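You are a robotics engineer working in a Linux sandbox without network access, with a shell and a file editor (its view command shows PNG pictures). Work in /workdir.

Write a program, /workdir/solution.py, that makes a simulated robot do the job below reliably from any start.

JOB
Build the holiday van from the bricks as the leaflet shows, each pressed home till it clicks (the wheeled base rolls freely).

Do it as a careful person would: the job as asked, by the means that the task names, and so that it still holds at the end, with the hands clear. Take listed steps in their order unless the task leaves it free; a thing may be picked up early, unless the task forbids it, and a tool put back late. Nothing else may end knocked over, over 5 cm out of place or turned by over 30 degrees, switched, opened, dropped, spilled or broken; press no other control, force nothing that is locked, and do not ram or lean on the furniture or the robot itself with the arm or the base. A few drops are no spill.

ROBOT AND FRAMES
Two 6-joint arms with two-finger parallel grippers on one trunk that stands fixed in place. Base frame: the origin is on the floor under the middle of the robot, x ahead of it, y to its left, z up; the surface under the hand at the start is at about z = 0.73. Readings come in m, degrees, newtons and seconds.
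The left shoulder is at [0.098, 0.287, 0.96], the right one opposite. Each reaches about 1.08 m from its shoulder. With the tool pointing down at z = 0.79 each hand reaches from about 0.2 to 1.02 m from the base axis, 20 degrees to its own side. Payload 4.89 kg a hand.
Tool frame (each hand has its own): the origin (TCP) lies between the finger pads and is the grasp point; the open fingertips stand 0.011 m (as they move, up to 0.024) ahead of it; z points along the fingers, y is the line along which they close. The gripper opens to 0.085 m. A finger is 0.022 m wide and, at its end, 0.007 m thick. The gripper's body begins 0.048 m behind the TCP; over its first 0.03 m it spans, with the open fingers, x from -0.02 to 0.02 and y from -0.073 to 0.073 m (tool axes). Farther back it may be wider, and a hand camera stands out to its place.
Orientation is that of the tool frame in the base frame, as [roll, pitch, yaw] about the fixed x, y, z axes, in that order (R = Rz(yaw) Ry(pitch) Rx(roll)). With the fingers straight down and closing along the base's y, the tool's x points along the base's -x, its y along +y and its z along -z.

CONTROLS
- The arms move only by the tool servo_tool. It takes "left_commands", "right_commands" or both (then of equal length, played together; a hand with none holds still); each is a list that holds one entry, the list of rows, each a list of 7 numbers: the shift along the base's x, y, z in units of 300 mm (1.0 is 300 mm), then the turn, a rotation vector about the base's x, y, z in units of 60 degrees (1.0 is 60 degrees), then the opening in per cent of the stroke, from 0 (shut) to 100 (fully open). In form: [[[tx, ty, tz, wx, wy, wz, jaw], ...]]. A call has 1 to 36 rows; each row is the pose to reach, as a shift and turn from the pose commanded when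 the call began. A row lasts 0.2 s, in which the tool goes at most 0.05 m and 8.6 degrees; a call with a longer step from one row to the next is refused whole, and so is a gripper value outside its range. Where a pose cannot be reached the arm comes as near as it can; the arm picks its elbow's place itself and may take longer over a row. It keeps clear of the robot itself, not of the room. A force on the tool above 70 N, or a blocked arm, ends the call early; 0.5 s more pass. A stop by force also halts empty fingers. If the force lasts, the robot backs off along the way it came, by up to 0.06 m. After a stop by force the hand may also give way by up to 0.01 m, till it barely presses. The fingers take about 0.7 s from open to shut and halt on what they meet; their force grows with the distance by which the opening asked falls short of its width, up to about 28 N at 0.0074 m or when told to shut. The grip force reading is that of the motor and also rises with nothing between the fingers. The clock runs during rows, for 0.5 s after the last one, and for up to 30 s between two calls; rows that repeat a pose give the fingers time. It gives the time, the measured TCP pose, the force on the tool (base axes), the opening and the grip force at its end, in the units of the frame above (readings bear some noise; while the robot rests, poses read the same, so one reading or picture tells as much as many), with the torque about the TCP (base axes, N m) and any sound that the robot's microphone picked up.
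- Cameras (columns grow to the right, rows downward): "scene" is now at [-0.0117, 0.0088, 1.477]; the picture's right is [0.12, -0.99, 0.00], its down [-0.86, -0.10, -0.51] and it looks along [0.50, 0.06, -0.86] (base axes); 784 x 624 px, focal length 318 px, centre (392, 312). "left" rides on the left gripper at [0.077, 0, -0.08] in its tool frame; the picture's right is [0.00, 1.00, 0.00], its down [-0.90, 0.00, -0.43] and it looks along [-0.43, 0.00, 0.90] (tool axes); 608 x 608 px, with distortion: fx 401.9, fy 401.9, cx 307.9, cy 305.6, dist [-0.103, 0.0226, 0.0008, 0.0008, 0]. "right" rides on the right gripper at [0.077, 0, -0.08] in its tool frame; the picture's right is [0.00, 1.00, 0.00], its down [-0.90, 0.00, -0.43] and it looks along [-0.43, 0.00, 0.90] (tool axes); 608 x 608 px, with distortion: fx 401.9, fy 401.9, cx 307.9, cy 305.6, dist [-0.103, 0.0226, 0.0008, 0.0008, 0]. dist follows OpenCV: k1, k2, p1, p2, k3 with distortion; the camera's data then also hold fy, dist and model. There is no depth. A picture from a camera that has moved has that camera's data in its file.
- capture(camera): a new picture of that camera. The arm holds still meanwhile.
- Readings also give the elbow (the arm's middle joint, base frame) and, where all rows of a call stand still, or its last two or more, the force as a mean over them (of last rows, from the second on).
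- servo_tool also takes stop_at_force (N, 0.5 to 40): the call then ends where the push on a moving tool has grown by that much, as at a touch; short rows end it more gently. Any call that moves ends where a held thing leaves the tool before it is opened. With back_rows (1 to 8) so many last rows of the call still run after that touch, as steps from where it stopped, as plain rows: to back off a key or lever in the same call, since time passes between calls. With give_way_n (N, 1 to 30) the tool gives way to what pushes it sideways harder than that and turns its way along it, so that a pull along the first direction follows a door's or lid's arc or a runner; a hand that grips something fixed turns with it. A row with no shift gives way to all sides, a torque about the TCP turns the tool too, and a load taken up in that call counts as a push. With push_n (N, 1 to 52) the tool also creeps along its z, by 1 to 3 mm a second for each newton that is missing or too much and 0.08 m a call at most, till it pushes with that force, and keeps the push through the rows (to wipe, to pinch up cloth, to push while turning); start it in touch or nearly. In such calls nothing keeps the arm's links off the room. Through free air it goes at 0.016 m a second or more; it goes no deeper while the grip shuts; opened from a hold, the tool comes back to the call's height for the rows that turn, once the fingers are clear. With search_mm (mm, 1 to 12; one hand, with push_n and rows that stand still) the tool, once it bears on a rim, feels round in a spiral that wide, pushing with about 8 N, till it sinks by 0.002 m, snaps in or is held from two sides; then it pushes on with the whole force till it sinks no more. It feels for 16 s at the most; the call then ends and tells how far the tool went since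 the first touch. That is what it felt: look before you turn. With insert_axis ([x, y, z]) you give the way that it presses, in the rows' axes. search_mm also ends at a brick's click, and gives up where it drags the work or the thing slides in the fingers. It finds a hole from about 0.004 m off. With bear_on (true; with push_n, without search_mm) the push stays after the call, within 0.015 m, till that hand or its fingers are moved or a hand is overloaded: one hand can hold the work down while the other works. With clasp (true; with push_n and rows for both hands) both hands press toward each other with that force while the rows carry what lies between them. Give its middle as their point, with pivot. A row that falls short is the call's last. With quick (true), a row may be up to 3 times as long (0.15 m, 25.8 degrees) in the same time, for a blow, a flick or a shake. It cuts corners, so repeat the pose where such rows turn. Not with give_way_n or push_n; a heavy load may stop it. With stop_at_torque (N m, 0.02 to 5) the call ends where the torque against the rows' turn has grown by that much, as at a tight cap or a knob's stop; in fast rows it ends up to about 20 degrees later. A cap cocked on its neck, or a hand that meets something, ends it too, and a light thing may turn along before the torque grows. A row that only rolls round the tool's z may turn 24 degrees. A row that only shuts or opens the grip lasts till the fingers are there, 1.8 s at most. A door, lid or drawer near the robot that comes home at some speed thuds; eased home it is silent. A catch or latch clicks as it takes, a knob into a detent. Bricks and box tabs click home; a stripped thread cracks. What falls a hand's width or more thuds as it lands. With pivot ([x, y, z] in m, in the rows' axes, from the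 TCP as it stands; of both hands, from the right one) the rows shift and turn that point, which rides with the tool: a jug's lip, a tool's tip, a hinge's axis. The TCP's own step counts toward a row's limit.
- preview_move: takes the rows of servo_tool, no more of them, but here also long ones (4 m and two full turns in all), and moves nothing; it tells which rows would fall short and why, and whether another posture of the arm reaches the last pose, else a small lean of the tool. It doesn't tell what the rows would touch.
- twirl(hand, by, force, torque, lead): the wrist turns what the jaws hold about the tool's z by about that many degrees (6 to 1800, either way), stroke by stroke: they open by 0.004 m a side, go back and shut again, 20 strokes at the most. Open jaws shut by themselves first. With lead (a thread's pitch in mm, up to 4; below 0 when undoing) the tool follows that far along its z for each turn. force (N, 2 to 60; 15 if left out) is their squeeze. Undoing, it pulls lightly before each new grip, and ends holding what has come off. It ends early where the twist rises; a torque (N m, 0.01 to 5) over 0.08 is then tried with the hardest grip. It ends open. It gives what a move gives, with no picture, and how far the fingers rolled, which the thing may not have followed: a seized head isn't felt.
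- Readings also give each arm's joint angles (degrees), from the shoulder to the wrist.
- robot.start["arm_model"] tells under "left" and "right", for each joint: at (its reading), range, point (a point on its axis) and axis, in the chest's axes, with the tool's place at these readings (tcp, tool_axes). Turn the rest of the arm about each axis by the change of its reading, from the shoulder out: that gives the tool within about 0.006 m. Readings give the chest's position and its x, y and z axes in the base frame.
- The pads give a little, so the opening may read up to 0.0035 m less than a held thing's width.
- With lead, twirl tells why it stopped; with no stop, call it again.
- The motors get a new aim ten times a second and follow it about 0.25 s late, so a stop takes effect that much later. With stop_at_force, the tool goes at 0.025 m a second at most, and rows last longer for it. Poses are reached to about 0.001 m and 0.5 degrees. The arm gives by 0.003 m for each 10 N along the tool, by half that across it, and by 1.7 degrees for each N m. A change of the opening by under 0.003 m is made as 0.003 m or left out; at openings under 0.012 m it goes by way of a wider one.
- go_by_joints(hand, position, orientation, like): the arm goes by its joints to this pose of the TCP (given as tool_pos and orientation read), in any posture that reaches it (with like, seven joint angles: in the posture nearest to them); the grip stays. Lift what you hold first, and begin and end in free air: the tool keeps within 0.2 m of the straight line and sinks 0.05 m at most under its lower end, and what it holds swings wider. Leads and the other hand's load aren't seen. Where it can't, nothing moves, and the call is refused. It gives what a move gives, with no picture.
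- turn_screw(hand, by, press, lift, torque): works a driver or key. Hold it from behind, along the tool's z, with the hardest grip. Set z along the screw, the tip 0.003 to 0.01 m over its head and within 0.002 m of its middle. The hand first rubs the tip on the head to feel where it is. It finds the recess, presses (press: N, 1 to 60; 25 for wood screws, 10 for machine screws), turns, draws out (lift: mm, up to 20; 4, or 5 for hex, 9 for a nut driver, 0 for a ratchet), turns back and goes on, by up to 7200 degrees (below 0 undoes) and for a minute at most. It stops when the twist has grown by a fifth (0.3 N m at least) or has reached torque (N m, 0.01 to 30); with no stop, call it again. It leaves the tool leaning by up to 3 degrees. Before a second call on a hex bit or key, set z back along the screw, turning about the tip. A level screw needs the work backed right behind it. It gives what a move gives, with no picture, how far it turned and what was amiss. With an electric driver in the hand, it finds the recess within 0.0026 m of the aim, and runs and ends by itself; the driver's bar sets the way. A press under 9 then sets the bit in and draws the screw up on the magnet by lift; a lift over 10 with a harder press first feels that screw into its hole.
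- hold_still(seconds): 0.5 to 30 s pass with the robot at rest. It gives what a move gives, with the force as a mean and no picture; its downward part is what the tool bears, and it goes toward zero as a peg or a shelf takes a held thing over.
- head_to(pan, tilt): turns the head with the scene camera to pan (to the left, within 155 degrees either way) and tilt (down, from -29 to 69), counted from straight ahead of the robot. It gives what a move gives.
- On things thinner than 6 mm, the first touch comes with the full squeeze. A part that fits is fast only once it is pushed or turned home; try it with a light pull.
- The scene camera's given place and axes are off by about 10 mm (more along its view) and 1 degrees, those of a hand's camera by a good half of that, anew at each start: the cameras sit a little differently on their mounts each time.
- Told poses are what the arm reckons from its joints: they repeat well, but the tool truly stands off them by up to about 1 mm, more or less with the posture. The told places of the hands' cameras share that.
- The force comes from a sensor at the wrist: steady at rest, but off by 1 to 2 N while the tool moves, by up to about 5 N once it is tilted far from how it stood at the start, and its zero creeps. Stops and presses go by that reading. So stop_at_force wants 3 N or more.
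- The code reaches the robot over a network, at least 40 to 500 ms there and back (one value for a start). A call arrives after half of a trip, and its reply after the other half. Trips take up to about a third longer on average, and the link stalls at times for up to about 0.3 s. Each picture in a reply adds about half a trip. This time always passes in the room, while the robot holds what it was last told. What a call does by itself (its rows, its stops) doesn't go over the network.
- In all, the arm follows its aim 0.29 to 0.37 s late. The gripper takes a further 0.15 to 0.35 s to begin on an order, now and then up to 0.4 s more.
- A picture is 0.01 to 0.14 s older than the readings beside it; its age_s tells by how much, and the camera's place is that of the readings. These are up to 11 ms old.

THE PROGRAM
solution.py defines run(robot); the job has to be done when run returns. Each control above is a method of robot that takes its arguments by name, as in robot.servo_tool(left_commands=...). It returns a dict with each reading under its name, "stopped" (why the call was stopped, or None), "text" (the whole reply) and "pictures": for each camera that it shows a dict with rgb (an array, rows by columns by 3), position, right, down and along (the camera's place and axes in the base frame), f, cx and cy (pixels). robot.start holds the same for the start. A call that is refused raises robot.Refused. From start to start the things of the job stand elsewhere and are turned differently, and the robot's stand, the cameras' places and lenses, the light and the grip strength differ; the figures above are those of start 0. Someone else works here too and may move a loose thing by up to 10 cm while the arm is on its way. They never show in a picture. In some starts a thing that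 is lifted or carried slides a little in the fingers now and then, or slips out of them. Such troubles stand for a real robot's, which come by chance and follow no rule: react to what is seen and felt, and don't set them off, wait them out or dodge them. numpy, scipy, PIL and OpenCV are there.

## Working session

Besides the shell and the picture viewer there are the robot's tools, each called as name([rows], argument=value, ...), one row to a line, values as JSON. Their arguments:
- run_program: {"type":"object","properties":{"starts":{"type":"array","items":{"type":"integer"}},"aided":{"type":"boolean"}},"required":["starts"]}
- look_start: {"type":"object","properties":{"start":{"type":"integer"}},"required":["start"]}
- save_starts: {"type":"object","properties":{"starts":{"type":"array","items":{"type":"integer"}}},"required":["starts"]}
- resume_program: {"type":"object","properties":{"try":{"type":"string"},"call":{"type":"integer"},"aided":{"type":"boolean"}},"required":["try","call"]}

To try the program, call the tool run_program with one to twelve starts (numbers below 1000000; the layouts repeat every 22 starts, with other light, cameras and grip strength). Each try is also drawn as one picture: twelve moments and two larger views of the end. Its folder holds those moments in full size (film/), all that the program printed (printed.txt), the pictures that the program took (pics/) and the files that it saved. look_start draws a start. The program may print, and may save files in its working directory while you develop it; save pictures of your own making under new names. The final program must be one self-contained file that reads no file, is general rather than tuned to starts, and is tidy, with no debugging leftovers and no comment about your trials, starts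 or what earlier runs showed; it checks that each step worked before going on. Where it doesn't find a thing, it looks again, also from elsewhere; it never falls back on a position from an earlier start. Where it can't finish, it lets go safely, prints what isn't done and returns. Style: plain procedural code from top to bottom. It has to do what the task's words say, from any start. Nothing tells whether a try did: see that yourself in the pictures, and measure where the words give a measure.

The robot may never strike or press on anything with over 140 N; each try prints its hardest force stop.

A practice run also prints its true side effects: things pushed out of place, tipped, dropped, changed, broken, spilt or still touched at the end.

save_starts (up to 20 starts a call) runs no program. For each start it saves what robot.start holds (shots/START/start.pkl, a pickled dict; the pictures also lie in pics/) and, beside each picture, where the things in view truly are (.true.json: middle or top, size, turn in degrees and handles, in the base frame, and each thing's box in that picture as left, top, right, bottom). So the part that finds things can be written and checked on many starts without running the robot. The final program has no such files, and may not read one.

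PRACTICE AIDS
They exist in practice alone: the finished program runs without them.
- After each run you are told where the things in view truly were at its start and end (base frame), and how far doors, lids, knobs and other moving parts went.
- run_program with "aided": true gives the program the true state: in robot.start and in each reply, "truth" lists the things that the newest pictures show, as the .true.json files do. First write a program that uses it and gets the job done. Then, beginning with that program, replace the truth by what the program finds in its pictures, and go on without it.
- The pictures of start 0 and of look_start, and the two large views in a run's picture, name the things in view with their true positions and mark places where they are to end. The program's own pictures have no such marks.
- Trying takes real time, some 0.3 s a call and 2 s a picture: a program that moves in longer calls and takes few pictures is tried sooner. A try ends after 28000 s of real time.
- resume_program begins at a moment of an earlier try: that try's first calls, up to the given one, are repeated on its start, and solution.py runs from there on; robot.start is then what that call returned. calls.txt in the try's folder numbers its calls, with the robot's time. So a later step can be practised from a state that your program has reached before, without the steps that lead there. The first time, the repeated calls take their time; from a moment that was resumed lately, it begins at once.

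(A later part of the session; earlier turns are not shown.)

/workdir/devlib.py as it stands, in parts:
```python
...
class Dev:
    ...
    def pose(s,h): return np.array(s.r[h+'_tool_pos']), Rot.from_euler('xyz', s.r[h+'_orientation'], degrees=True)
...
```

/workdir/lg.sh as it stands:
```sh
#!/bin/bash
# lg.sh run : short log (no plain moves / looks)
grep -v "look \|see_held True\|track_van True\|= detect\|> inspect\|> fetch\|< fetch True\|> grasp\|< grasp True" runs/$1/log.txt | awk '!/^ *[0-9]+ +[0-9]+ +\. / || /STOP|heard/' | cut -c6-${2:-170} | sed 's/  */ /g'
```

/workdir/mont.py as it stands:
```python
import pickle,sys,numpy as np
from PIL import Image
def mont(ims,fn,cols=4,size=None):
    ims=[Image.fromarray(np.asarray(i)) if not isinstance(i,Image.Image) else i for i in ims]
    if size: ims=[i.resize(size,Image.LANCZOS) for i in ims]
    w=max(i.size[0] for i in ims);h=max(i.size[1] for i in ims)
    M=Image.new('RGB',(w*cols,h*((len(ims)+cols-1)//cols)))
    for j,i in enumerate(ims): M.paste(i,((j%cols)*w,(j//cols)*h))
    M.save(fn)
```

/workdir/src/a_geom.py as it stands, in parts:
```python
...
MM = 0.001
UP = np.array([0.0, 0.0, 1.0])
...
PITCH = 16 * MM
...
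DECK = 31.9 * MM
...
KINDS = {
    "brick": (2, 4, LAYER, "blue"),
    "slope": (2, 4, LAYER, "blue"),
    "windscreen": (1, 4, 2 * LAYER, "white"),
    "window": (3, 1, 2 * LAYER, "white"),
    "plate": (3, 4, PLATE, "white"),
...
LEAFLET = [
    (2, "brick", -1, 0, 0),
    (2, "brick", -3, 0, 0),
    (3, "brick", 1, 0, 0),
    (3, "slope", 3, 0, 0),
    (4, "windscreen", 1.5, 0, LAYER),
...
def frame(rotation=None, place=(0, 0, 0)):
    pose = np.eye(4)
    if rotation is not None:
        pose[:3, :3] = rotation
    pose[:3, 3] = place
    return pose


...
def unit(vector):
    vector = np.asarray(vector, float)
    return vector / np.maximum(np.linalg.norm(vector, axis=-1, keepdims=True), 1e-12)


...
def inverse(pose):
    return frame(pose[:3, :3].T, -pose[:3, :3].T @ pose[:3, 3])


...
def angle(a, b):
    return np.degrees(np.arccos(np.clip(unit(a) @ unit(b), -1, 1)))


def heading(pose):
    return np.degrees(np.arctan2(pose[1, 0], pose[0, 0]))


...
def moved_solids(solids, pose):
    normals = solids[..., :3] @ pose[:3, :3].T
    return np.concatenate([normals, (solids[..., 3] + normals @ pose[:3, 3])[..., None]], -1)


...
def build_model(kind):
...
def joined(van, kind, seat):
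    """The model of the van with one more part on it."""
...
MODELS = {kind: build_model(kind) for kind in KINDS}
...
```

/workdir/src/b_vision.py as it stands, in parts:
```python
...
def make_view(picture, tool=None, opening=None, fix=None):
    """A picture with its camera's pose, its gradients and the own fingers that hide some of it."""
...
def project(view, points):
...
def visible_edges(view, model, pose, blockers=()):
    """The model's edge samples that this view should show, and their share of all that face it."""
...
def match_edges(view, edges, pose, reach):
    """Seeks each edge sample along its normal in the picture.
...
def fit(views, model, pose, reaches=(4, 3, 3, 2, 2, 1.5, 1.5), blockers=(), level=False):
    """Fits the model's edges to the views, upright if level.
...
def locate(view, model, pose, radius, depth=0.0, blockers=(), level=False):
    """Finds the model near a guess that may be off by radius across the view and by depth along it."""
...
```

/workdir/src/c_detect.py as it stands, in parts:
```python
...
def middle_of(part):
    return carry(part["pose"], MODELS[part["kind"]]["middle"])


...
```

View /workdir/runs/017_start44/film.png

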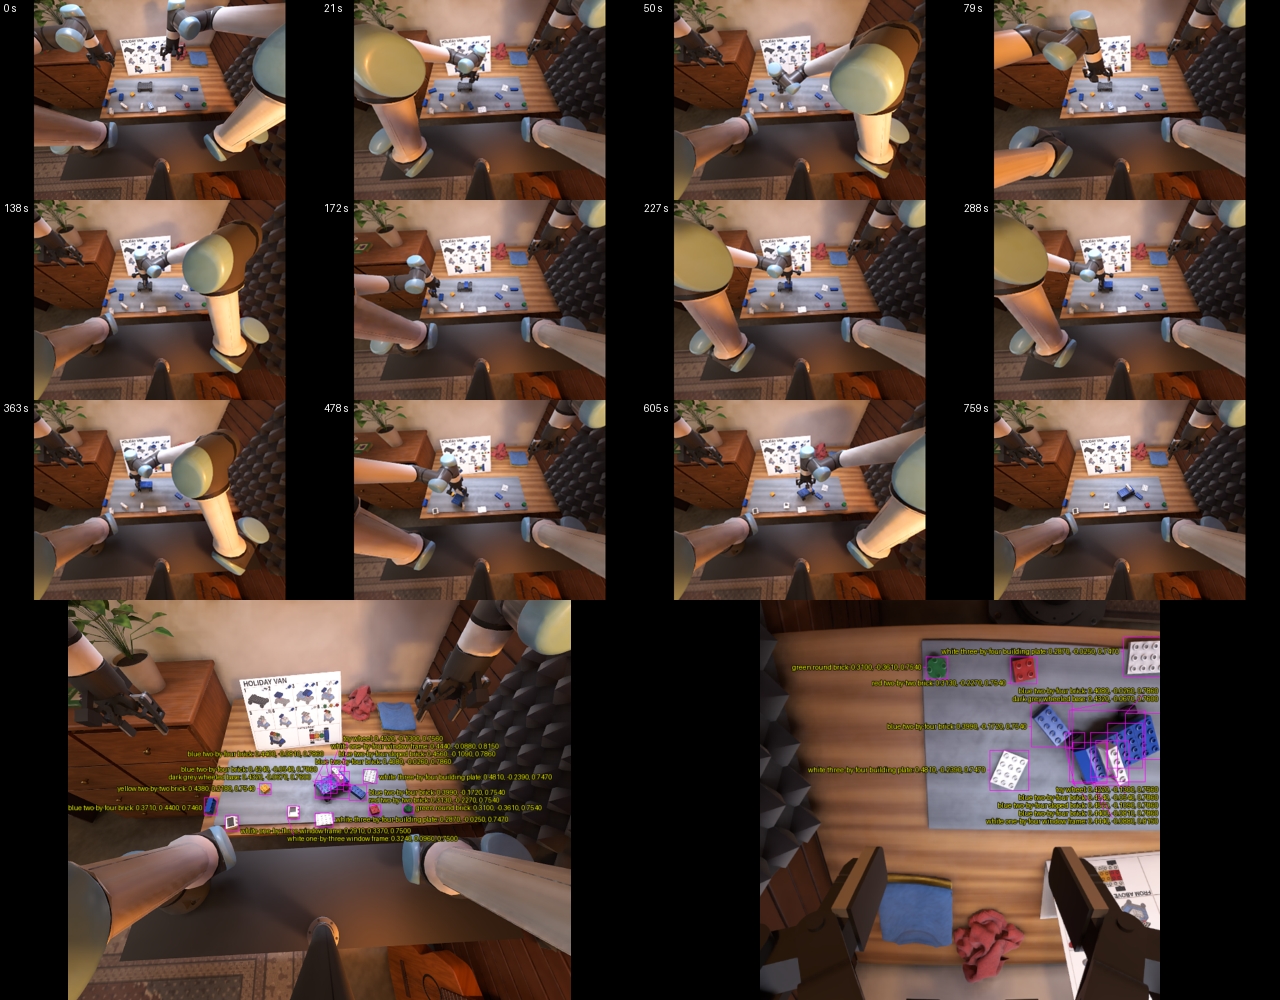

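```bash
cd /workdir && ./lg.sh 017_start46 150 | sed -n '22,200p' | grep -v "plan_for.*BUILD>\|< inspect"; echo; ./lg.sh 017_start49 150 | sed -n '22,200p' | grep -v "plan_for.*BUILD>\|< inspect" | grep -v "^ *[a-z]*\["
```

```text
plate[659.7 -114.6 741.7 y3.8 t0.0] s0.78/1.00 r673
slope[963.6 -197.5 737.2 y24.2 t17.0] s0.74/1.00 r446
red[892.5 -268.0 735.4 y5.2 t26.7] s0.67/1.00 r260
 39 #### BUILD 0 brick
 39 = plan_for <left brick tool[521.0 255.4 768.6 y-95.3 t180.0] w32/43 down[716.5 58.2 769.5 y150.0 t180.0][716.5 58.2 742.0 y60.0 t0.0]> 
 42 = plan_for <left brick tool[520.5 255.9 768.3 y-95.3 t180.0] w32/43 down[716.5 58.2 768.5 y150.0 t180.0][716.5 58.2 742.0 y60.0 t0.0]> 
 45 > set_down ([716.5 58.2 768.5 y150.0 t180.0])
 56 > put_on ([-16.0 0.0 31.9 y0.0 t0.0])
 58 = measure None [-0.2 0.1 33.1 y-0.3 t0.6]
 61 = measure None [-0.1 0.5 5.4 y-0.1 t0.4]
 67 = measure None [-0.3 -0.1 2.8 y0.1 t0.3]
 68 . l 4 [664.8 196.7 795.5 y134.1 t179.6] [ 1.09 -1.17 7.69] F [-0.8, 0.2, 18.5] w63.7 t167 heard: click 
 72 = check_seat [-0.0 0.0 0.1 y-0.0 t0.3] 
 72 #### BUILD 1 brick
 77 > put_on ([-48.0 0.0 31.9 y0.0 t0.0])
 79 = measure None [-0.8 0.2 41.8 y-0.4 t1.0]
 82 = measure None [-1.3 -0.2 5.7 y-0.1 t0.2]
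 85 = measure None [-0.2 -0.1 3.0 y-0.0 t0.7]
 86 . l 4 [685.3 175.5 794.6 y133.9 t179.7] [ 0.85 -0.61 7.91] F [-1.5, 0.6, 16.9] w63.7 t201 heard: click 
 90 = check_seat [0.2 -0.1 0.0 y0.2 t0.8] 
 90 #### BUILD 2 brick
 95 > put_on ([16.0 0.0 31.9 y0.0 t0.0])
 97 = measure None [1.4 0.2 41.5 y-0.1 t0.2]
100 = measure None [1.4 0.0 5.2 y-0.1 t0.3]
104 = measure None [-0.5 -0.1 2.7 y-0.0 t0.6]
105 . l 4 [644.0 218.9 795.0 y134.8 t179.8] [ 0.76 -0.47 7.07] F [-1.9, -0.1, 17.1] w63.7 t237 heard: click 
109 = check_seat [0.4 -0.1 -0.3 y-0.1 t0.9] 
109 #### BUILD 3 slope
109 = plan_for <right slope tool[960.7 -207.0 763.5 y-161.5 t158.3] w64/75 down[761.4 0.3 768.7 y-150.0 t160.0][769.0 4.7 742.0 y30.0 t0.0]> 
112 = plan_for <right slope tool[960.1 -205.4 762.5 y-161.4 t158.9] w64/75 down[762.3 0.8 765.9 y-150.0 t160.0][769.0 4.7 742.0 y30.0 t0.0]> 
115 > set_down ([762.3 0.8 765.9 y-150.0 t160.0])
126 > put_on ([48.0 0.0 31.9 y0.0 t0.0])
128 = measure None [2.3 -0.1 41.5 y0.1 t0.5]
131 = measure it sits askew in the fingers [-2.4 -1.6 -1.5 y1.4 t55.8]
131 < put_on it sits askew in the fingers 
131 > put_back ()
131 > set_down ([515.8 284.7 783.5 y-135.3 t179.4])
137 = plan_for <left slope tool[529.2 293.4 775.1 y-134.2 t154.3] w64/75 down[534.5 307.5 766.2 y180.0 t150.0][542.2 307.5 742.0 y0.0 t0.0]> 
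146 > put_on ([48.0 0.0 31.9 y0.0 t0.0])
148 = measure None [1.7 -0.7 40.5 y-0.3 t0.7]
151 = measure None [1.2 -0.4 6.4 y0.3 t0.3]
157 = measure None [0.8 -0.8 4.0 y-0.2 t0.2]
159 = measure None [0.8 -1.0 6.0 y-0.1 t0.3]
165 = measure None [0.3 0.1 2.8 y0.0 t0.4]
167 = measure None [0.3 0.0 0.6 y-0.0 t0.5]
168 . r 6 [624.4 239.2 794.7 y-45.4 t179.5] [-0.1 0.36 14.9 ] F [-4.5, -5.2, 26.8] w63.7 t377 heard: click 
172 = check_seat [0.3 -0.1 -0.1 y0.0 t0.7] 
172 #### BUILD 4 windscreen
177 > put_on ([24.0 0.0 51.1 y0.0 t0.0])
179 = measure None [-0.6 0.3 22.4 y0.2 t0.4]
182 = measure None [0.4 -0.6 5.1 y0.4 t0.5]
187 . r 8 [643.0 228.1 824.9 y-44.3 t179.7] [-0.43 0.32 3.9 ] F [-0.6, -2.4, 7.4] w63.7 t415 heard: click 
191 = check_seat [-0.2 -0.2 1.7 y-0.3 t1.7] 
191 #### BUILD 5 brick
198 > put_on ([-48.0 0.0 51.1 y0.0 t0.0])
200 = measure None [-0.1 -0.4 62.5 y0.5 t1.3]
203 = measure None [-0.0 0.1 6.1 y-0.2 t0.4]
206 = measure None [-0.3 -0.2 2.9 y0.3 t0.3]
207 . r 5 [694.8 177.8 813.0 y136.0 t179.1] [ 0.27 -0.31 9.19] F [-3.1, -4.6, 16.0] w63.7 t456 heard: click 
211 = check_seat [0.4 -0.3 0.4 y0.2 t0.7] 
211 #### BUILD 6 window
217 > put_on ([-8.0 24.0 51.1 y0.0 t0.0])
219 = measure None [-1.4 0.2 60.8 y-0.2 t0.6]
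222 = measure None [-1.0 -0.0 21.4 y0.3 t0.3]
225 = measure None [0.2 0.3 5.0 y-0.2 t0.2]
227 = measure None [0.2 0.7 6.1 y-0.2 t0.5]
232 . l 9 [650.7 186.0 833.6 y136.2 t178.8] [ 0.6 -1.32 4.54] F [-1.2, 0.3, 10.6] w15.2 t506 heard: click 
236 = check_seat [0.2 -0.1 0.7 y-0.0 t1.0] 
236 #### BUILD 7 window
241 > put_on ([-8.0 -24.0 51.1 y0.0 t0.0])
243 = measure None [-1.0 -0.4 60.9 y0.1 t0.3]
246 = measure None [-1.2 -0.1 21.1 y0.6 t0.6]
252 = measure None [-0.1 -0.1 4.9 y-0.8 t0.8]
254 = measure None [-0.0 -1.0 5.9 y-0.2 t2.0]
257 = measure None [-0.2 0.0 4.3 y-0.2 t0.3]
259 = measure None [0.3 0.3 5.9 y-0.2 t0.4]
264 = measure None [-0.4 0.2 4.1 y0.2 t0.6]
266 = measure None [-0.3 0.6 5.4 y0.1 t0.3]
269 = measure None [-0.0 0.1 4.2 y0.2 t0.2]
271 = measure None [0.1 0.2 5.8 y0.3 t0.3]
274 = measure None [0.4 -0.1 4.4 y0.3 t0.4]
276 = measure None [-0.1 -0.5 5.3 y0.1 t0.9]
282 = measure None [0.4 -0.6 4.2 y-0.4 t0.2]
284 = measure None [-0.4 -0.4 5.1 y-0.5 t0.4]
287 = measure None [0.4 0.4 4.4 y0.1 t0.2]
289 = measure None [-0.3 0.4 5.2 y-0.1 t0.5]
292 . l 9 [690.5 216.5 833.3 y135.9 t178.4] [ 1.03 -0.19 4.89] F [-0.7, 0.3, 10.7] w15.2 t621 heard: click 
296 = check_seat [1.1 0.5 1.3 y-0.3 t1.8] 
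296 #### BUILD 8 brick
302 > put_on ([-48.0 0.0 70.3 y0.0 t0.0])
304 = measure None [-1.2 -0.4 41.3 y-0.3 t0.7]
307 = track_van False van[667.3 204.2 741.2 y136.3 t0.1] s0.51/0.90 r0
307 = measure the van has moved [-1.4 -0.3 6.0 y0.2 t0.2]
307 < put_on the van has moved 
307 > seek_van (right)
309 < seek_van True 
309 > put_on ([-48.0 0.0 70.3 y0.0 t0.0])
311 = measure None [-1.7 0.3 42.0 y0.3 t0.2]
314 = measure None [-2.0 0.7 5.3 y-0.0 t1.1]
320 = track_van False van[666.5 203.6 741.4 y136.1 t1.2] s0.50/0.79 r0
320 = measure the van has moved [-0.3 -0.1 2.9 y0.2 t0.3]
321 < put_on the van has moved 
321 > seek_van (right)
323 < seek_van True 
323 > put_on ([-48.0 0.0 70.3 y0.0 t0.0])
325 = track_van False van[672.5 200.7 741.3 y137.6 t0.2] s0.58/1.00 r0
325 = measure the van has moved [-1.4 0.0 42.4 y0.3 t0.2]
325 < put_on the van has moved 
325 > seek_van (right)
327 < seek_van True 
327 > put_on ([-48.0 0.0 70.3 y0.0 t0.0])
329 = track_van False van[672.9 201.0 741.3 y137.6 t0.2] s0.57/1.00 r0
329 = measure the van has moved [-1.7 -0.0 42.2 y-0.2 t0.2]
329 < put_on the van has moved 
329 > seek_van (right)
331 < seek_van True 
331 > put_on ([-48.0 0.0 70.3 y0.0 t0.0])
333 = track_van False van[672.5 200.8 741.1 y137.6 t0.2] s0.56/1.00 r0
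333 = measure the van has moved [-1.4 -0.5 42.1 y0.1 t0.1]
333 < put_on the van has moved 
333 > seek_van (right)
335 < seek_van True 
335 > put_on ([-48.0 0.0 70.3 y0.0 t0.0])
337 = track_van False van[672.7 200.8 741.4 y137.6 t0.2] s0.57/1.00 r0
337 = measure the van has moved [-1.2 -0.1 42.6 y-0.1 t0.1]
337 < put_on the van has moved 
337 > seek_van (right)
339 < seek_van True 
339 > put_back ()
339 > set_down ([505.7 202.3 764.4 y-120.0 t179.6])
346 END

 42 #### BUILD 0 brick
 47 > put_on ([-16.0 0.0 31.9 y0.0 t0.0])
 50 = measure None [0.1 -0.1 31.5 y0.1 t0.5]
 53 = measure None [0.2 0.1 6.0 y0.1 t0.1]
 56 = measure None [-0.3 0.0 3.0 y0.1 t0.5]
 58 = measure None [-0.2 0.0 2.8 y0.1 t0.3]
 59 . r 5 [656.7 143.1 796.5 y-91.3 t179.8] [ 0.3 1.69 12.37] F [-4.7, 0.3, 22.3] w63.6 t140 heard: click 
 63 = check_seat [-0.1 -0.0 0.2 y0.1 t0.3] 
 63 #### BUILD 1 brick
 71 > put_on ([-48.0 0.0 31.9 y0.0 t0.0])
 73 = measure None [-2.5 -0.0 41.3 y-0.3 t1.0]
 76 = measure None [-1.0 0.1 6.4 y0.4 t0.6]
 82 = measure None [-0.1 -0.1 2.8 y0.1 t0.6]
 84 = measure None [-0.2 -0.1 1.0 y0.2 t0.6]
 85 . l 6 [657.8 174.7 795.3 y-91.6 t179.2] [ 0.56 -0.11 12.88] F [-6.4, 0.8, 28.7] w63.6 t192 heard: click 
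 89 = check_seat [0.3 0.4 0.2 y-0.3 t1.2] 
 89 #### BUILD 2 brick
 94 > put_on ([16.0 0.0 31.9 y0.0 t0.0])
 96 = measure None [1.9 0.3 41.6 y0.5 t1.1]
 99 = measure None [1.7 0.3 5.2 y0.1 t0.2]
102 = measure None [-0.5 -0.0 2.5 y-0.1 t0.3]
104 = measure None [-0.5 -0.0 0.0 y0.1 t0.1]
105 . l 5 [653.3 111.1 790.6 y-91.9 t179.0] [ 0.15 -0.19 8.81] F [-1.9, 0.7, 20.1] w63.6 t227 heard: click 
109 = check_seat [0.2 -0.0 -0.2 y0.1 t0.8] 
109 #### BUILD 3 slope
115 > put_on ([48.0 0.0 31.9 y0.0 t0.0])
117 = measure None [0.8 -0.2 41.7 y0.0 t0.4]
120 = measure None [1.5 -0.1 5.4 y0.3 t0.9]
123 = measure None [0.4 -0.4 2.7 y-0.7 t0.8]
125 = measure None [0.5 -0.0 0.4 y0.1 t1.0]
129 = check_seat [0.4 -0.1 0.2 y-0.1 t0.3] 
129 > push_home (right, slope, [48.0 0.0 31.9 y0.0 t0.0])
135 . r 5 [653.2 87.0 821.1 y87.6 t178.9] [ 0.45 3.4 23.02] F [-7.1, 0.7, 43.8] w0.0 t287 heard: click 
139 = check_seat [0.4 0.2 0.9 y0.2 t0.8] 
139 #### BUILD 4 windscreen
145 > put_on ([24.0 0.0 51.1 y0.0 t0.0])
148 = measure None [-0.2 0.5 22.1 y-0.2 t1.1]
151 = measure None [-0.5 0.2 4.8 y-0.0 t0.7]
153 = measure None [-0.5 -0.1 6.1 y-0.2 t0.7]
158 . r 9 [653.8 110.1 825.3 y87.6 t179.5] [-0.06 1.13 4.32] F [2.0, 0.2, 5.9] w63.6 t339 heard: click 
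162 = check_seat [-0.0 0.3 1.4 y0.1 t1.6] 
162 #### BUILD 5 brick
168 > put_on ([-48.0 0.0 51.1 y0.0 t0.0])
169 . l 11 [657.9 181.1 875.0 y-92.4 t178.7] [ 0.51 -0.15 -0.42] F [0.5, 0.3, 0.0] w54.7 t361 heard: thud STOP stopped in row 11 (left hand): 
169 = measure it slipped out [-0.6 0.1 60.8 y0.2 t0.2]
169 < put_on it slipped out 
169 > note_loss ()
169 = plan_for None 
201 < fetch False 
202 END
```

```bash
cd /workdir && grep -A14 "note_loss" runs/017_start49/log.txt | cut -c1-250; grep -B6 -A1 "askew" runs/017_start4[46]/log.txt | cut -c1-200 | grep "look\|held\|askew" ; grep -B3 "track_van False" runs/017_start46/log.txt | grep look;  grep -B3 "measure None.* 4\.[0-9] y" runs/017_start46/log.txt | grep look
```

```text
 743 169  > note_loss ()
 743 169  > fetch (brick, [-48.0 0.0 51.1 y0.0 t0.0])
 745 169   = plan_for None 
 745 169   > inspect (left, brick[657.9 181.1 742.0 y0.0 t0.0] s0.00/0.00 r0, -21.78)
 751 170    . l 17  [658.0 180.9 874.0 y158.3 t179.8] [ 0.1  -0.2   0.39] F [0.0, 0.4, -0.3] w54.7 t368 
 752 171    look left view49
 753 171    = track_van True van[654.3 133.9 742.2 y-92.5 t0.2] s0.68/0.91 r0
 753 171    = detect ((brick[650.3 227.1 741.1 y79.9 t0.0] s0.66/1.00 r518), ()) 
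 753 171   = plan_for <left brick tool[650.3 227.1 762.8 y-100.1 t180.0] w64/75 BUILD> 
 753 171   > inspect (left, brick[650.3 227.1 741.7 y79.9 t0.0] s0.66/1.00 r518, 79.91)
 759 172    . l 17  [650.3 227.2 873.1 y-100.2 t180.0] [ 0.01  0.07 -0.51] F [0.1, 0.3, -0.2] w54.7 t374 
 760 173    look left view50
 761 173    = track_van True van[654.0 133.5 742.5 y-92.4 t0.5] s0.65/0.75 r0
 762 173    = detect ((brick[649.8 226.8 742.0 y79.7 t0.0] s0.84/0.89 r556, yellow[546.7 270.6 741.4 y-0.3 t0.0] s0.86/1.00 r482), ()) 
 762 173   = plan_for <left brick tool[649.8 226.8 763.1 y-100.3 t180.0] w64/75 BUILD> 
runs/017_start44/log.txt- 949 188    look left view48
runs/017_start44/log.txt- 952 188    = see_held True [-10.7 3.9 39.9 y179.8 t145.7]
runs/017_start44/log.txt: 952 188   = measure it sits askew in the fingers [10.8 3.7 -8.0 y0.2 t34.0]
runs/017_start44/log.txt: 973 189  < put_on it sits askew in the fingers 
runs/017_start46/log.txt- 576 131    look right view37
runs/017_start46/log.txt- 578 131    = see_held True [-0.5 -2.1 28.0 y178.0 t124.9]
runs/017_start46/log.txt: 578 131   = measure it sits askew in the fingers [-2.4 -1.6 -1.5 y1.4 t55.8]
runs/017_start46/log.txt: 578 131  < put_on it sits askew in the fingers 
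1415 307    look right view83
1478 320    look right view87
1527 325    look right view89
1552 329    look right view91
1577 333    look right view93
1602 337    look right view95
 680 157    look right view43
1109 252    look left view66
1135 257    look left view68
1175 264    look left view70
1214 269    look left view72
1248 274    look left view74
1289 282    look left view76
1326 287    look left view78
```

```bash
cd /workdir && cat >> vis.py <<'E'
def load(run,n):
    """view, job from a dev run"""
    v=pickle.load(open('/workdir/runs/%s/view%03d.pkl'%(run,n),'rb'))
    t=v['told']; pic=dict(rgb=v['rgb'],position=t[:3,3],right=t[:3,0],down=t[:3,1],along=t[:3,2],f=v['focal'][0],fy=v['focal'][1],cx=v['centre'][0],cy=v['centre'][1],dist=v['dist'])
    view=make_view(pic,v['tool'],v['opening'],inverse(t)@v['camera']); view['hiding']=v['hiding']
    job=v['job']; job['now']=v['now']
    MODELS['van']=build_model('van')
    for k,s in job['built']: MODELS['van']=joined(MODELS['van'],k,s)
    return view,job
def seat_of(i):
    _,k,a,l,h=LEAFLET[i]; return k,frame(None,(a*PITCH,l*PITCH,DECK+h))
def P(pose): return '[%.1f %.1f %.1f y%.1f t%.1f]' % (*(pose[:3, 3] * 1000), heading(pose), angle(pose[:3, 2], UP))
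def agree(view,model,pose,blockers=()):
    e,_=visible_edges(view,model,pose,blockers)
    pts,slope,off,st,w=match_edges(view,e,pose,1.5)
    return project(view,pts),st*np.exp(-0.5*(off/0.6)**2),w
def draw2(view,items,zoom=2,box=None,gamma=0.8):
    """items: (model,pose,blockers); green = found, red = missing"""
    R=[agree(view,*it) for it in items]; A=np.vstack([r[0] for r in R])
    lo=np.maximum(A.min(0)-10,0).astype(int); hi=(A.max(0)+10).astype(int)
    if box is not None: lo,hi=np.array(box[:2]),np.array(box[2:])
    im=(255*(view['rgb'][lo[1]:hi[1],lo[0]:hi[0]]/255)**gamma).astype(np.uint8)
    im=cv2.resize(im,None,fx=zoom,fy=zoom,interpolation=cv2.INTER_CUBIC); raw=im.copy()
    for p,a,w in R:
        for q,s in zip((p-lo+0.5)*zoom-0.5,a): cv2.circle(im,tuple(np.round(q*8).astype(int)),9,(0,255,0) if s>0.5 else (255,0,0),-1,cv2.LINE_AA,3)
    return np.hstack([raw,im])
def save(name,ims,cols=1):
    from PIL import Image
    h=max(i.shape[0] for i in ims); w=max(i.shape[1] for i in ims); rows=-(-len(ims)//cols)
    o=np.zeros((rows*h,cols*w,3),np.uint8)
    for k,i in enumerate(ims): o[k//cols*h:k//cols*h+i.shape[0],k%cols*w:k%cols*w+i.shape[1]]=i
    Image.fromarray(o).save(name)
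E
cat > t21.py <<'E'
from vis import *
ims=[]
for run,n in (('017_start44',48),('017_start46',37)):
    v,job=load(run,n); h=job['held']; m=MODELS[h['kind']]
    r=locate(v,m,v['tool']@h['grip'],3*MM,3*MM); print(r['support'],P(inverse(v['tool'])@r['pose']))
    ld=[moved_solids(m['solids'],r['pose'])]
    q=locate(v,MODELS['van'],job['van']['pose'],3*MM,3*MM,ld); print(q['support'],P(q['pose']))
    ims.append(draw2(v,[(m,r['pose'],()),(MODELS['van'],q['pose'],ld)],2,(130,130,490,440)))
save('o.png',ims)
E
python3 t21.py
```

```text
0.5695234240134225 [0.5 0.2 31.7 y179.9 t179.7]
0.5739535716299818 [508.4 108.4 742.2 y88.0 t0.4]
0.5961168374497027 [-4.7 -0.2 20.6 y180.0 t179.3]
0.6450811654812935 [655.4 207.6 741.1 y134.7 t0.2]
```

View /workdir/o.png

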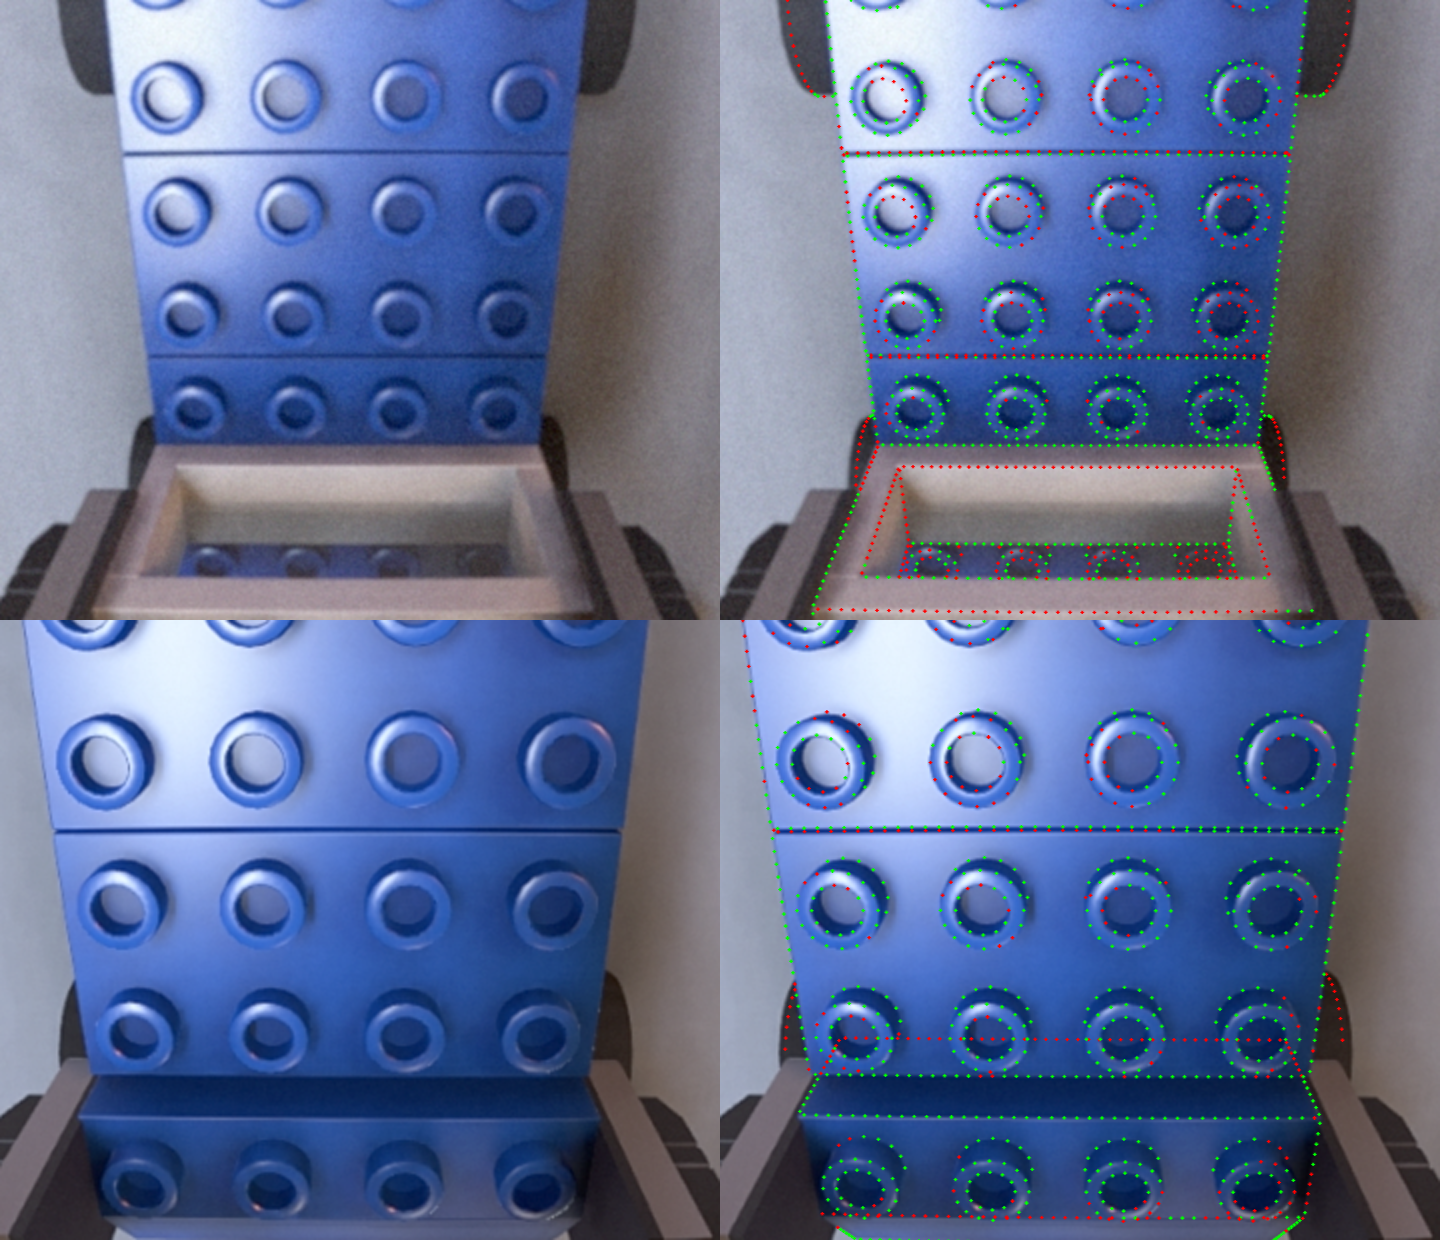

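```bash
cd /workdir && cat > t22.py <<'E'
from vis import *
import sys
ims=[]
run=sys.argv[1]
for n in map(int,sys.argv[2:]):
    v,job=load(run,n); h=job['held']; m=MODELS[h['kind']]
    vb=[moved_solids(MODELS['van']['bodies'],job['van']['pose'])]
    r=locate(v,m,v['tool']@h['grip'],3*MM,3*MM,vb); print(r['support'],P(inverse(v['tool'])@r['pose']))
    ld=[moved_solids(m['solids'],r['pose'])]
    q=locate(v,MODELS['van'],job['van']['pose'],3*MM,3*MM,ld); print(q['support'],P(q['pose']),P(job['van']['pose']))
    print([round(fit([v], MODELS["van"], q["pose"] @ frame(None, PITCH * np.array(hop)), blockers=ld)['support'],2) for hop in ((1, 0, 0), (-1, 0, 0), (0, 1, 0), (0, -1, 0))])
    ims.append(draw2(v,[(m,r['pose'],vb),(MODELS['van'],q['pose'],ld)],1.6,(90,60,530,460)))
save('o.png',ims)
E
python3 t22.py 017_start46 72 89
```

```text
0.6432129034636194 [0.4 1.1 40.4 y-0.7 t178.8]
0.6116280896982792 [663.7 207.5 741.8 y136.2 t0.2] [662.4 208.7 741.8 y136.2 t0.2]
[0.19, 0.22, 0.3, 0.39]
0.7128620269207185 [0.7 -0.0 22.2 y-0.0 t179.6]
0.49557884324233215 [671.9 201.2 741.2 y137.4 t0.4] [672.5 200.7 741.3 y137.6 t0.2]
[0.23, 0.33, 0.29, 0.27]
```

View /workdir/o.png

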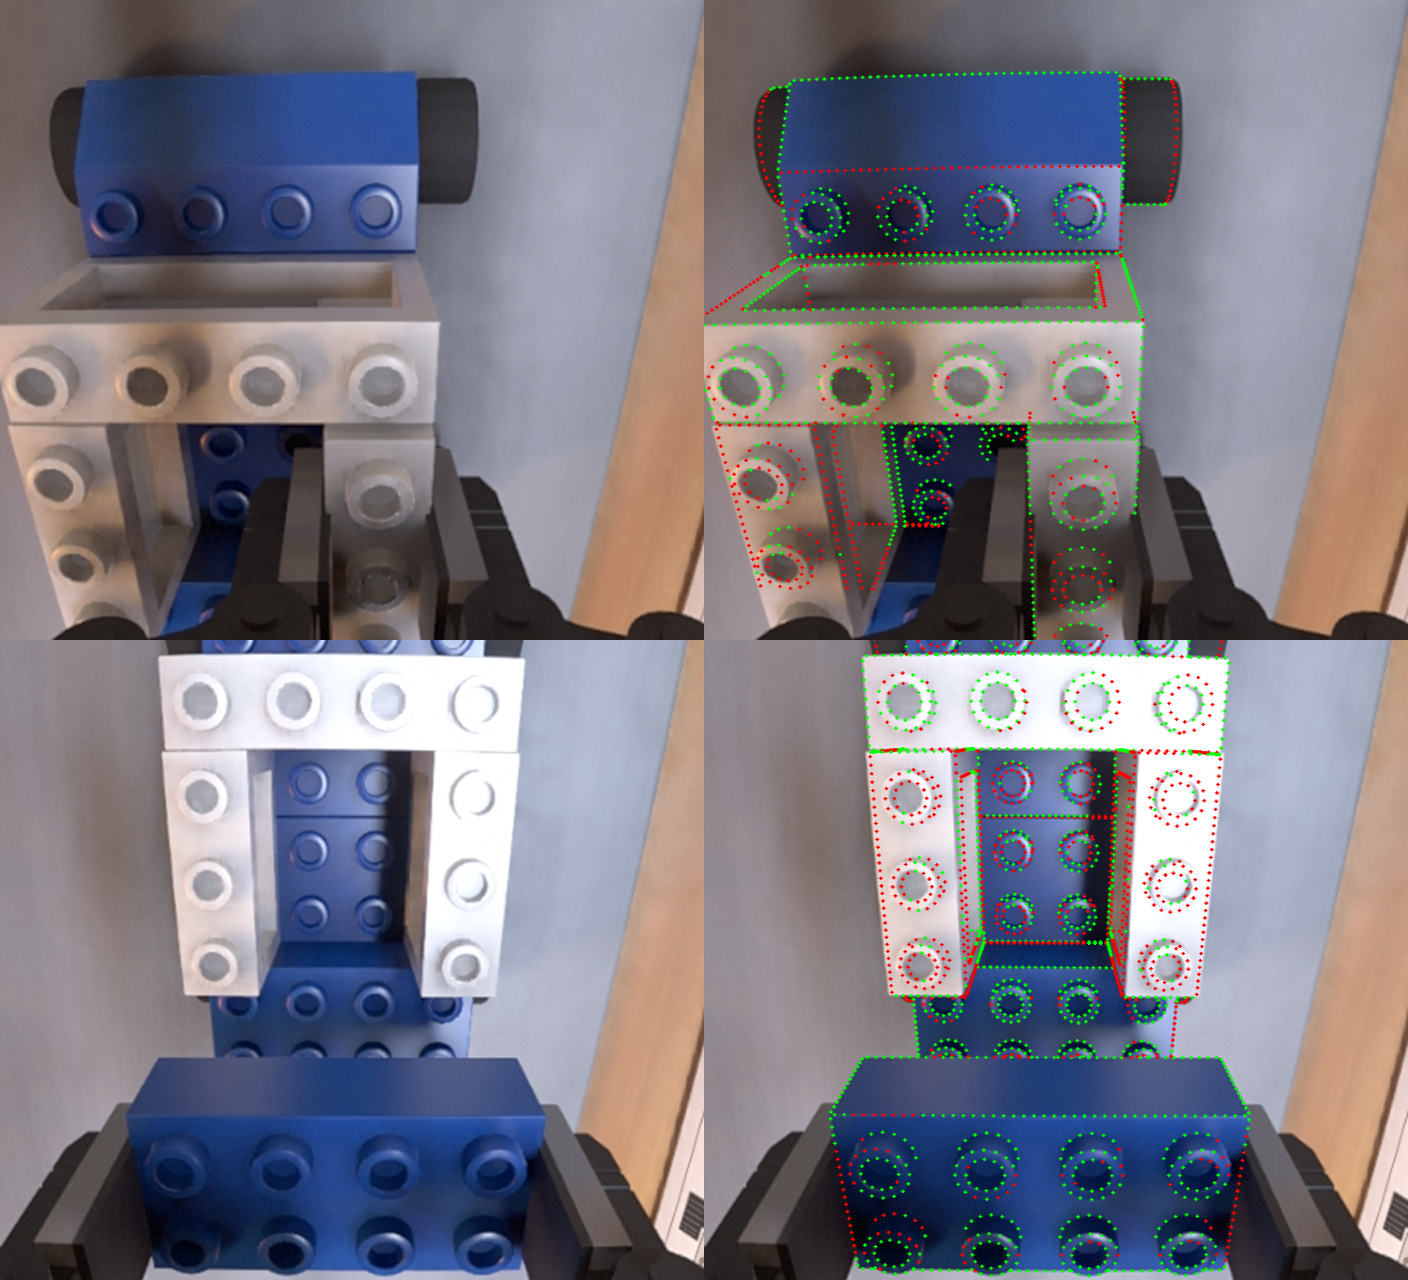

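```bash
cd /workdir && cat > t23.py <<'E'
from vis import *
import os,re,collections
# residuals of model edges, from inspect views and van-only views
acc=collections.defaultdict(lambda:[np.zeros((2,2)),np.zeros(2),0,0])
def groups(kind,e):
    keys=[];bases=[]
    for r in e:
        n1,n2=r[6:9],r[9:12]; tr=r[13]
        ring=abs(r[5])<1e-6 and abs(abs(n1[2])-1)<1e-6 and abs(n2[2])<1e-6 and r[2]>KINDS[kind][2]-1e-6 and kind!='green' and (r[2]>KINDS[kind][2]+1e-6 or r[12]==1)
        if kind=='van' and abs(r[1])>0.033:
            if r[12]==2: keys.append('wheel tread'); bases.append((unit(n1+n2),np.array([0,1,0.])))
            else: keys.append('wheel rim %.0f'%abs(r[1]*1e3)); bases.append((n2,np.array([0,np.sign(r[1]),0.])))
        elif ring:
            c=(np.round((r[:2]/PITCH+ (np.array(KINDS[kind][:2])-1)/2))-(np.array(KINDS[kind][:2])-1)/2)*PITCH; rad=r[:2]-c
            keys.append('ring r%.2f z%.1f'%(np.linalg.norm(rad)*1e3,(r[2]-KINDS[kind][2])*1e3)); bases.append((np.r_[unit(rad),0],UP))
        elif kind=='green':
            keys.append('g z%.0f t%d w%.1f'%(r[2]*1e3*(r[12]!=2),r[12],tr*1e3)); bases.append((np.r_[unit(r[:2]),0],UP))
        else:
            d=np.abs(r[3:6]); ax=int(d.argmax()); p=r[:3]*1e3
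            sg=np.where(p<0,-1,1.); 
            if kind=='slope': sg[0]=1
            p=p*sg; o=[i for i in range(3) if i!=ax]
            if d.max()<0.99: keys.append('slant'); bases.append((n1,n2)); continue
            keys.append('along %s at %s=%.1f %s=%.1f'%('xyz'[ax],'xyz'[o[0]],p[o[0]],'xyz'[o[1]],p[o[1]])); bases.append((np.eye(3)[o[0]]*sg[o[0]],np.eye(3)[o[1]]*sg[o[1]]))
    return keys,np.array(bases)
def add(v,kind,model,pose,bl=()):
    e,_=visible_edges(v,model,pose,bl); pts,slope,off,st,w=match_edges(v,e,pose,3)
    keys,b=groups(kind,e); J=np.einsum('ni,nki->nk',slope@pose[:3,:3],b)*1e-3
    for k,j,o,s,ww in zip(keys,J,off,st,w):
        a=acc[(kind if not k.startswith('ring') else 'stud '+KINDS[kind][3],k)]; a[0]+=np.outer(j,j)*s*ww; a[1]+=j*o*s*ww; a[2]+=s*ww; a[3]+=ww
for run in ('010_start0','017_start44','017_start46','017_start49'):
    L=open('runs/%s/log.txt'%run).read()
    for n in range(len(glob.glob('runs/%s/view*.pkl'%run))):
        v,job=load(run,n)
        if run=='017_start44' and n>47: break
        if job['van'] is None or job['held'] is not None: continue
        if not job['built']:
            r=locate(v,MODELS['van'],job['van']['pose'],6*MM,9*MM)
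            if r['support']>0.6 and r['shown']>0.8 and v['tool'][2,3]<0.9: add(v,'van',MODELS['van'],r['pose'])
        if v['tool'][2,3]<0.9 and job['fixes']['right'] is not None:
            for p in job['parts']:
                if np.linalg.norm((middle_of(p)-v['tool'][:3,3])[:2])>0.13: continue
                r=locate(v,MODELS[p['kind']],p['pose'],3*MM,3*MM)
                if r['support']>0.65 and r['shown']>0.9: add(v,p['kind'],MODELS[p['kind']],r['pose'])
for k in sorted(acc):
    A,b,s,w=acc[k]
    if w<100: continue
    x=np.linalg.solve(A+0.03*np.trace(A)*np.eye(2),b); print(k,x,'strength %.2f w %.0f'%(s/w,w))
E
time python3 t23.py
```

```text
('brick', 'along x at y=31.8 z=0.0') [-0.02  0.04] strength 0.97 w 179
('brick', 'along x at y=31.8 z=19.2') [ 0.02 -0.04] strength 0.95 w 4692
('brick', 'along y at x=13.4 z=0.0') [ 0.87 -0.29] strength 0.98 w 186
('brick', 'along y at x=15.8 z=0.0') [-0.12 -0.21] strength 0.82 w 4727
('brick', 'along y at x=15.8 z=19.2') [-0.02 -0.02] strength 0.97 w 10313
('brick', 'along z at x=15.8 y=31.8') [-0.07  0.01] strength 0.79 w 1201
('brick', 'slant') [0.01 0.  ] strength 0.97 w 182
('green', 'g z0 t0 w1.8') [-0.23 -0.35] strength 0.88 w 182
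('green', 'g z19 t0 w1.8') [-0.07 -0.03] strength 0.91 w 400
('green', 'g z19 t1 w0.6') [-0.22  0.48] strength 0.87 w 104
('green', 'g z23 t0 w0.6') [ 0.1  -0.08] strength 0.94 w 202
('green', 'g z23 t0 w1.1') [0.04 0.11] strength 0.99 w 263
('plate', 'along x at y=31.8 z=0.0') [-0.25  0.15] strength 0.96 w 423
('plate', 'along x at y=31.8 z=6.4') [0.01 0.  ] strength 0.99 w 1292
('plate', 'along y at x=23.8 z=0.0') [0.02 0.02] strength 0.90 w 511
('plate', 'along y at x=23.8 z=6.4') [0.01 0.01] strength 0.99 w 1531
('slope', 'along x at y=31.8 z=19.2') [-0.12  0.01] strength 0.97 w 407
('slope', 'along y at x=-0.2 z=19.2') [-0.09  0.2 ] strength 0.94 w 887
('slope', 'along y at x=-15.8 z=0.0') [-0.02  0.01] strength 0.94 w 839
('slope', 'along y at x=-15.8 z=19.2') [ 0.05 -0.05] strength 0.99 w 924
('slope', 'along y at x=15.8 z=6.8') [ 0.02 -0.01] strength 0.98 w 803
('slope', 'along z at x=-15.8 y=31.8') [-0.03  0.01] strength 0.96 w 219
('slope', 'slant') [-0.01  0.06] strength 0.96 w 238
('stud any', 'ring r2.90 z4.3') [ 0.05 -0.14] strength 0.98 w 41187
('stud any', 'ring r4.55 z4.3') [-0.08 -0.19] strength 0.86 w 32311
('stud any', 'ring r4.70 z0.0') [-0.03  0.12] strength 0.97 w 15982
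('stud blue', 'ring r2.90 z4.2') [ 0.09 -0.19] strength 0.97 w 8767
('stud blue', 'ring r4.55 z4.2') [-0.09 -0.07] strength 0.91 w 6916
('stud blue', 'ring r4.70 z0.0') [-0.07 -0.06] strength 0.97 w 3406
('stud white', 'ring r2.90 z4.2') [ 0.02 -0.01] strength 0.97 w 3677
('stud white', 'ring r4.55 z4.2') [ 0.   -0.16] strength 0.81 w 2851
('stud white', 'ring r4.70 z0.0') [-0.24 -0.35] strength 0.92 w 1359
('stud yellow', 'ring r2.90 z4.2') [-0.04  0.08] strength 0.99 w 1975
('stud yellow', 'ring r4.55 z4.2') [-0.11 -0.43] strength 0.95 w 1549
('stud yellow', 'ring r4.70 z0.0') [-0.14 -0.07] strength 0.95 w 775
('van', 'along x at y=31.8 z=22.1') [0.03 0.  ] strength 0.93 w 9281
('van', 'along x at y=31.8 z=31.9') [-0.02  0.04] strength 0.94 w 25156
('van', 'along y at x=63.8 z=22.1') [-0.63  0.04] strength 0.77 w 2337
('van', 'along y at x=63.8 z=31.9') [-0.11  0.18] strength 0.95 w 11976
('van', 'along z at x=63.8 y=31.8') [-0.18 -0.06] strength 0.94 w 1040
('van', 'wheel rim 34') [-0.41 -0.29] strength 0.92 w 2545
('van', 'wheel rim 45') [0.33 0.47] strength 0.68 w 5240
('van', 'wheel tread') [0.06 0.  ] strength 0.90 w 1753
('window', 'along x at y=7.8 z=0.0') [-0.05  0.07] strength 0.93 w 650
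('window', 'along x at y=7.8 z=32.3') [-0.2  -0.41] strength 0.90 w 432
('window', 'along x at y=7.8 z=38.4') [0.01 0.01] strength 0.99 w 2791
('window', 'along x at y=7.8 z=6.4') [ 0.2  -0.28] strength 0.97 w 476
('window', 'along y at x=23.8 z=0.0') [-0.02  0.02] strength 0.93 w 240
('window', 'along y at x=23.8 z=38.4') [-0.    0.01] strength 0.99 w 925
('window', 'along z at x=19.0 y=7.8') [ 0.08 -0.07] strength 0.89 w 233
('window', 'along z at x=23.8 y=7.8') [-0.11 -0.02] strength 0.91 w 683
('windscreen', 'along x at y=31.8 z=38.4') [ 0. -0.] strength 0.99 w 205
('windscreen', 'along y at x=7.8 z=0.0') [-0.01  0.01] strength 0.84 w 393
('windscreen', 'along y at x=7.8 z=32.3') [-0.03  0.01] strength 0.92 w 275
('windscreen', 'along y at x=7.8 z=38.4') [0.02 0.01] strength 0.99 w 937
('windscreen', 'along y at x=7.8 z=6.4') [ 0.09 -0.13] strength 0.98 w 241
('windscreen', 'along z at x=7.8 y=27.0') [0.15 0.02] strength 0.76 w 101
('windscreen', 'along z at x=7.8 y=31.8') [-0.05 -0.03] strength 0.84 w 218
('yellow', 'along x at y=15.8 z=0.0') [-0.01  0.03] strength 0.95 w 1209
('yellow', 'along x at y=15.8 z=19.2') [ 0.02 -0.07] strength 0.97 w 2500
('yellow', 'along y at x=15.8 z=0.0') [-0. -0.] strength 0.93 w 989
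('yellow', 'along y at x=15.8 z=19.2') [ 0.01 -0.01] strength 0.97 w 2280
('yellow', 'along z at x=15.8 y=15.8') [-0.05 -0.1 ] strength 0.87 w 1319
real	0m44.786s
user	0m45.416s
sys	0m0.811s
```

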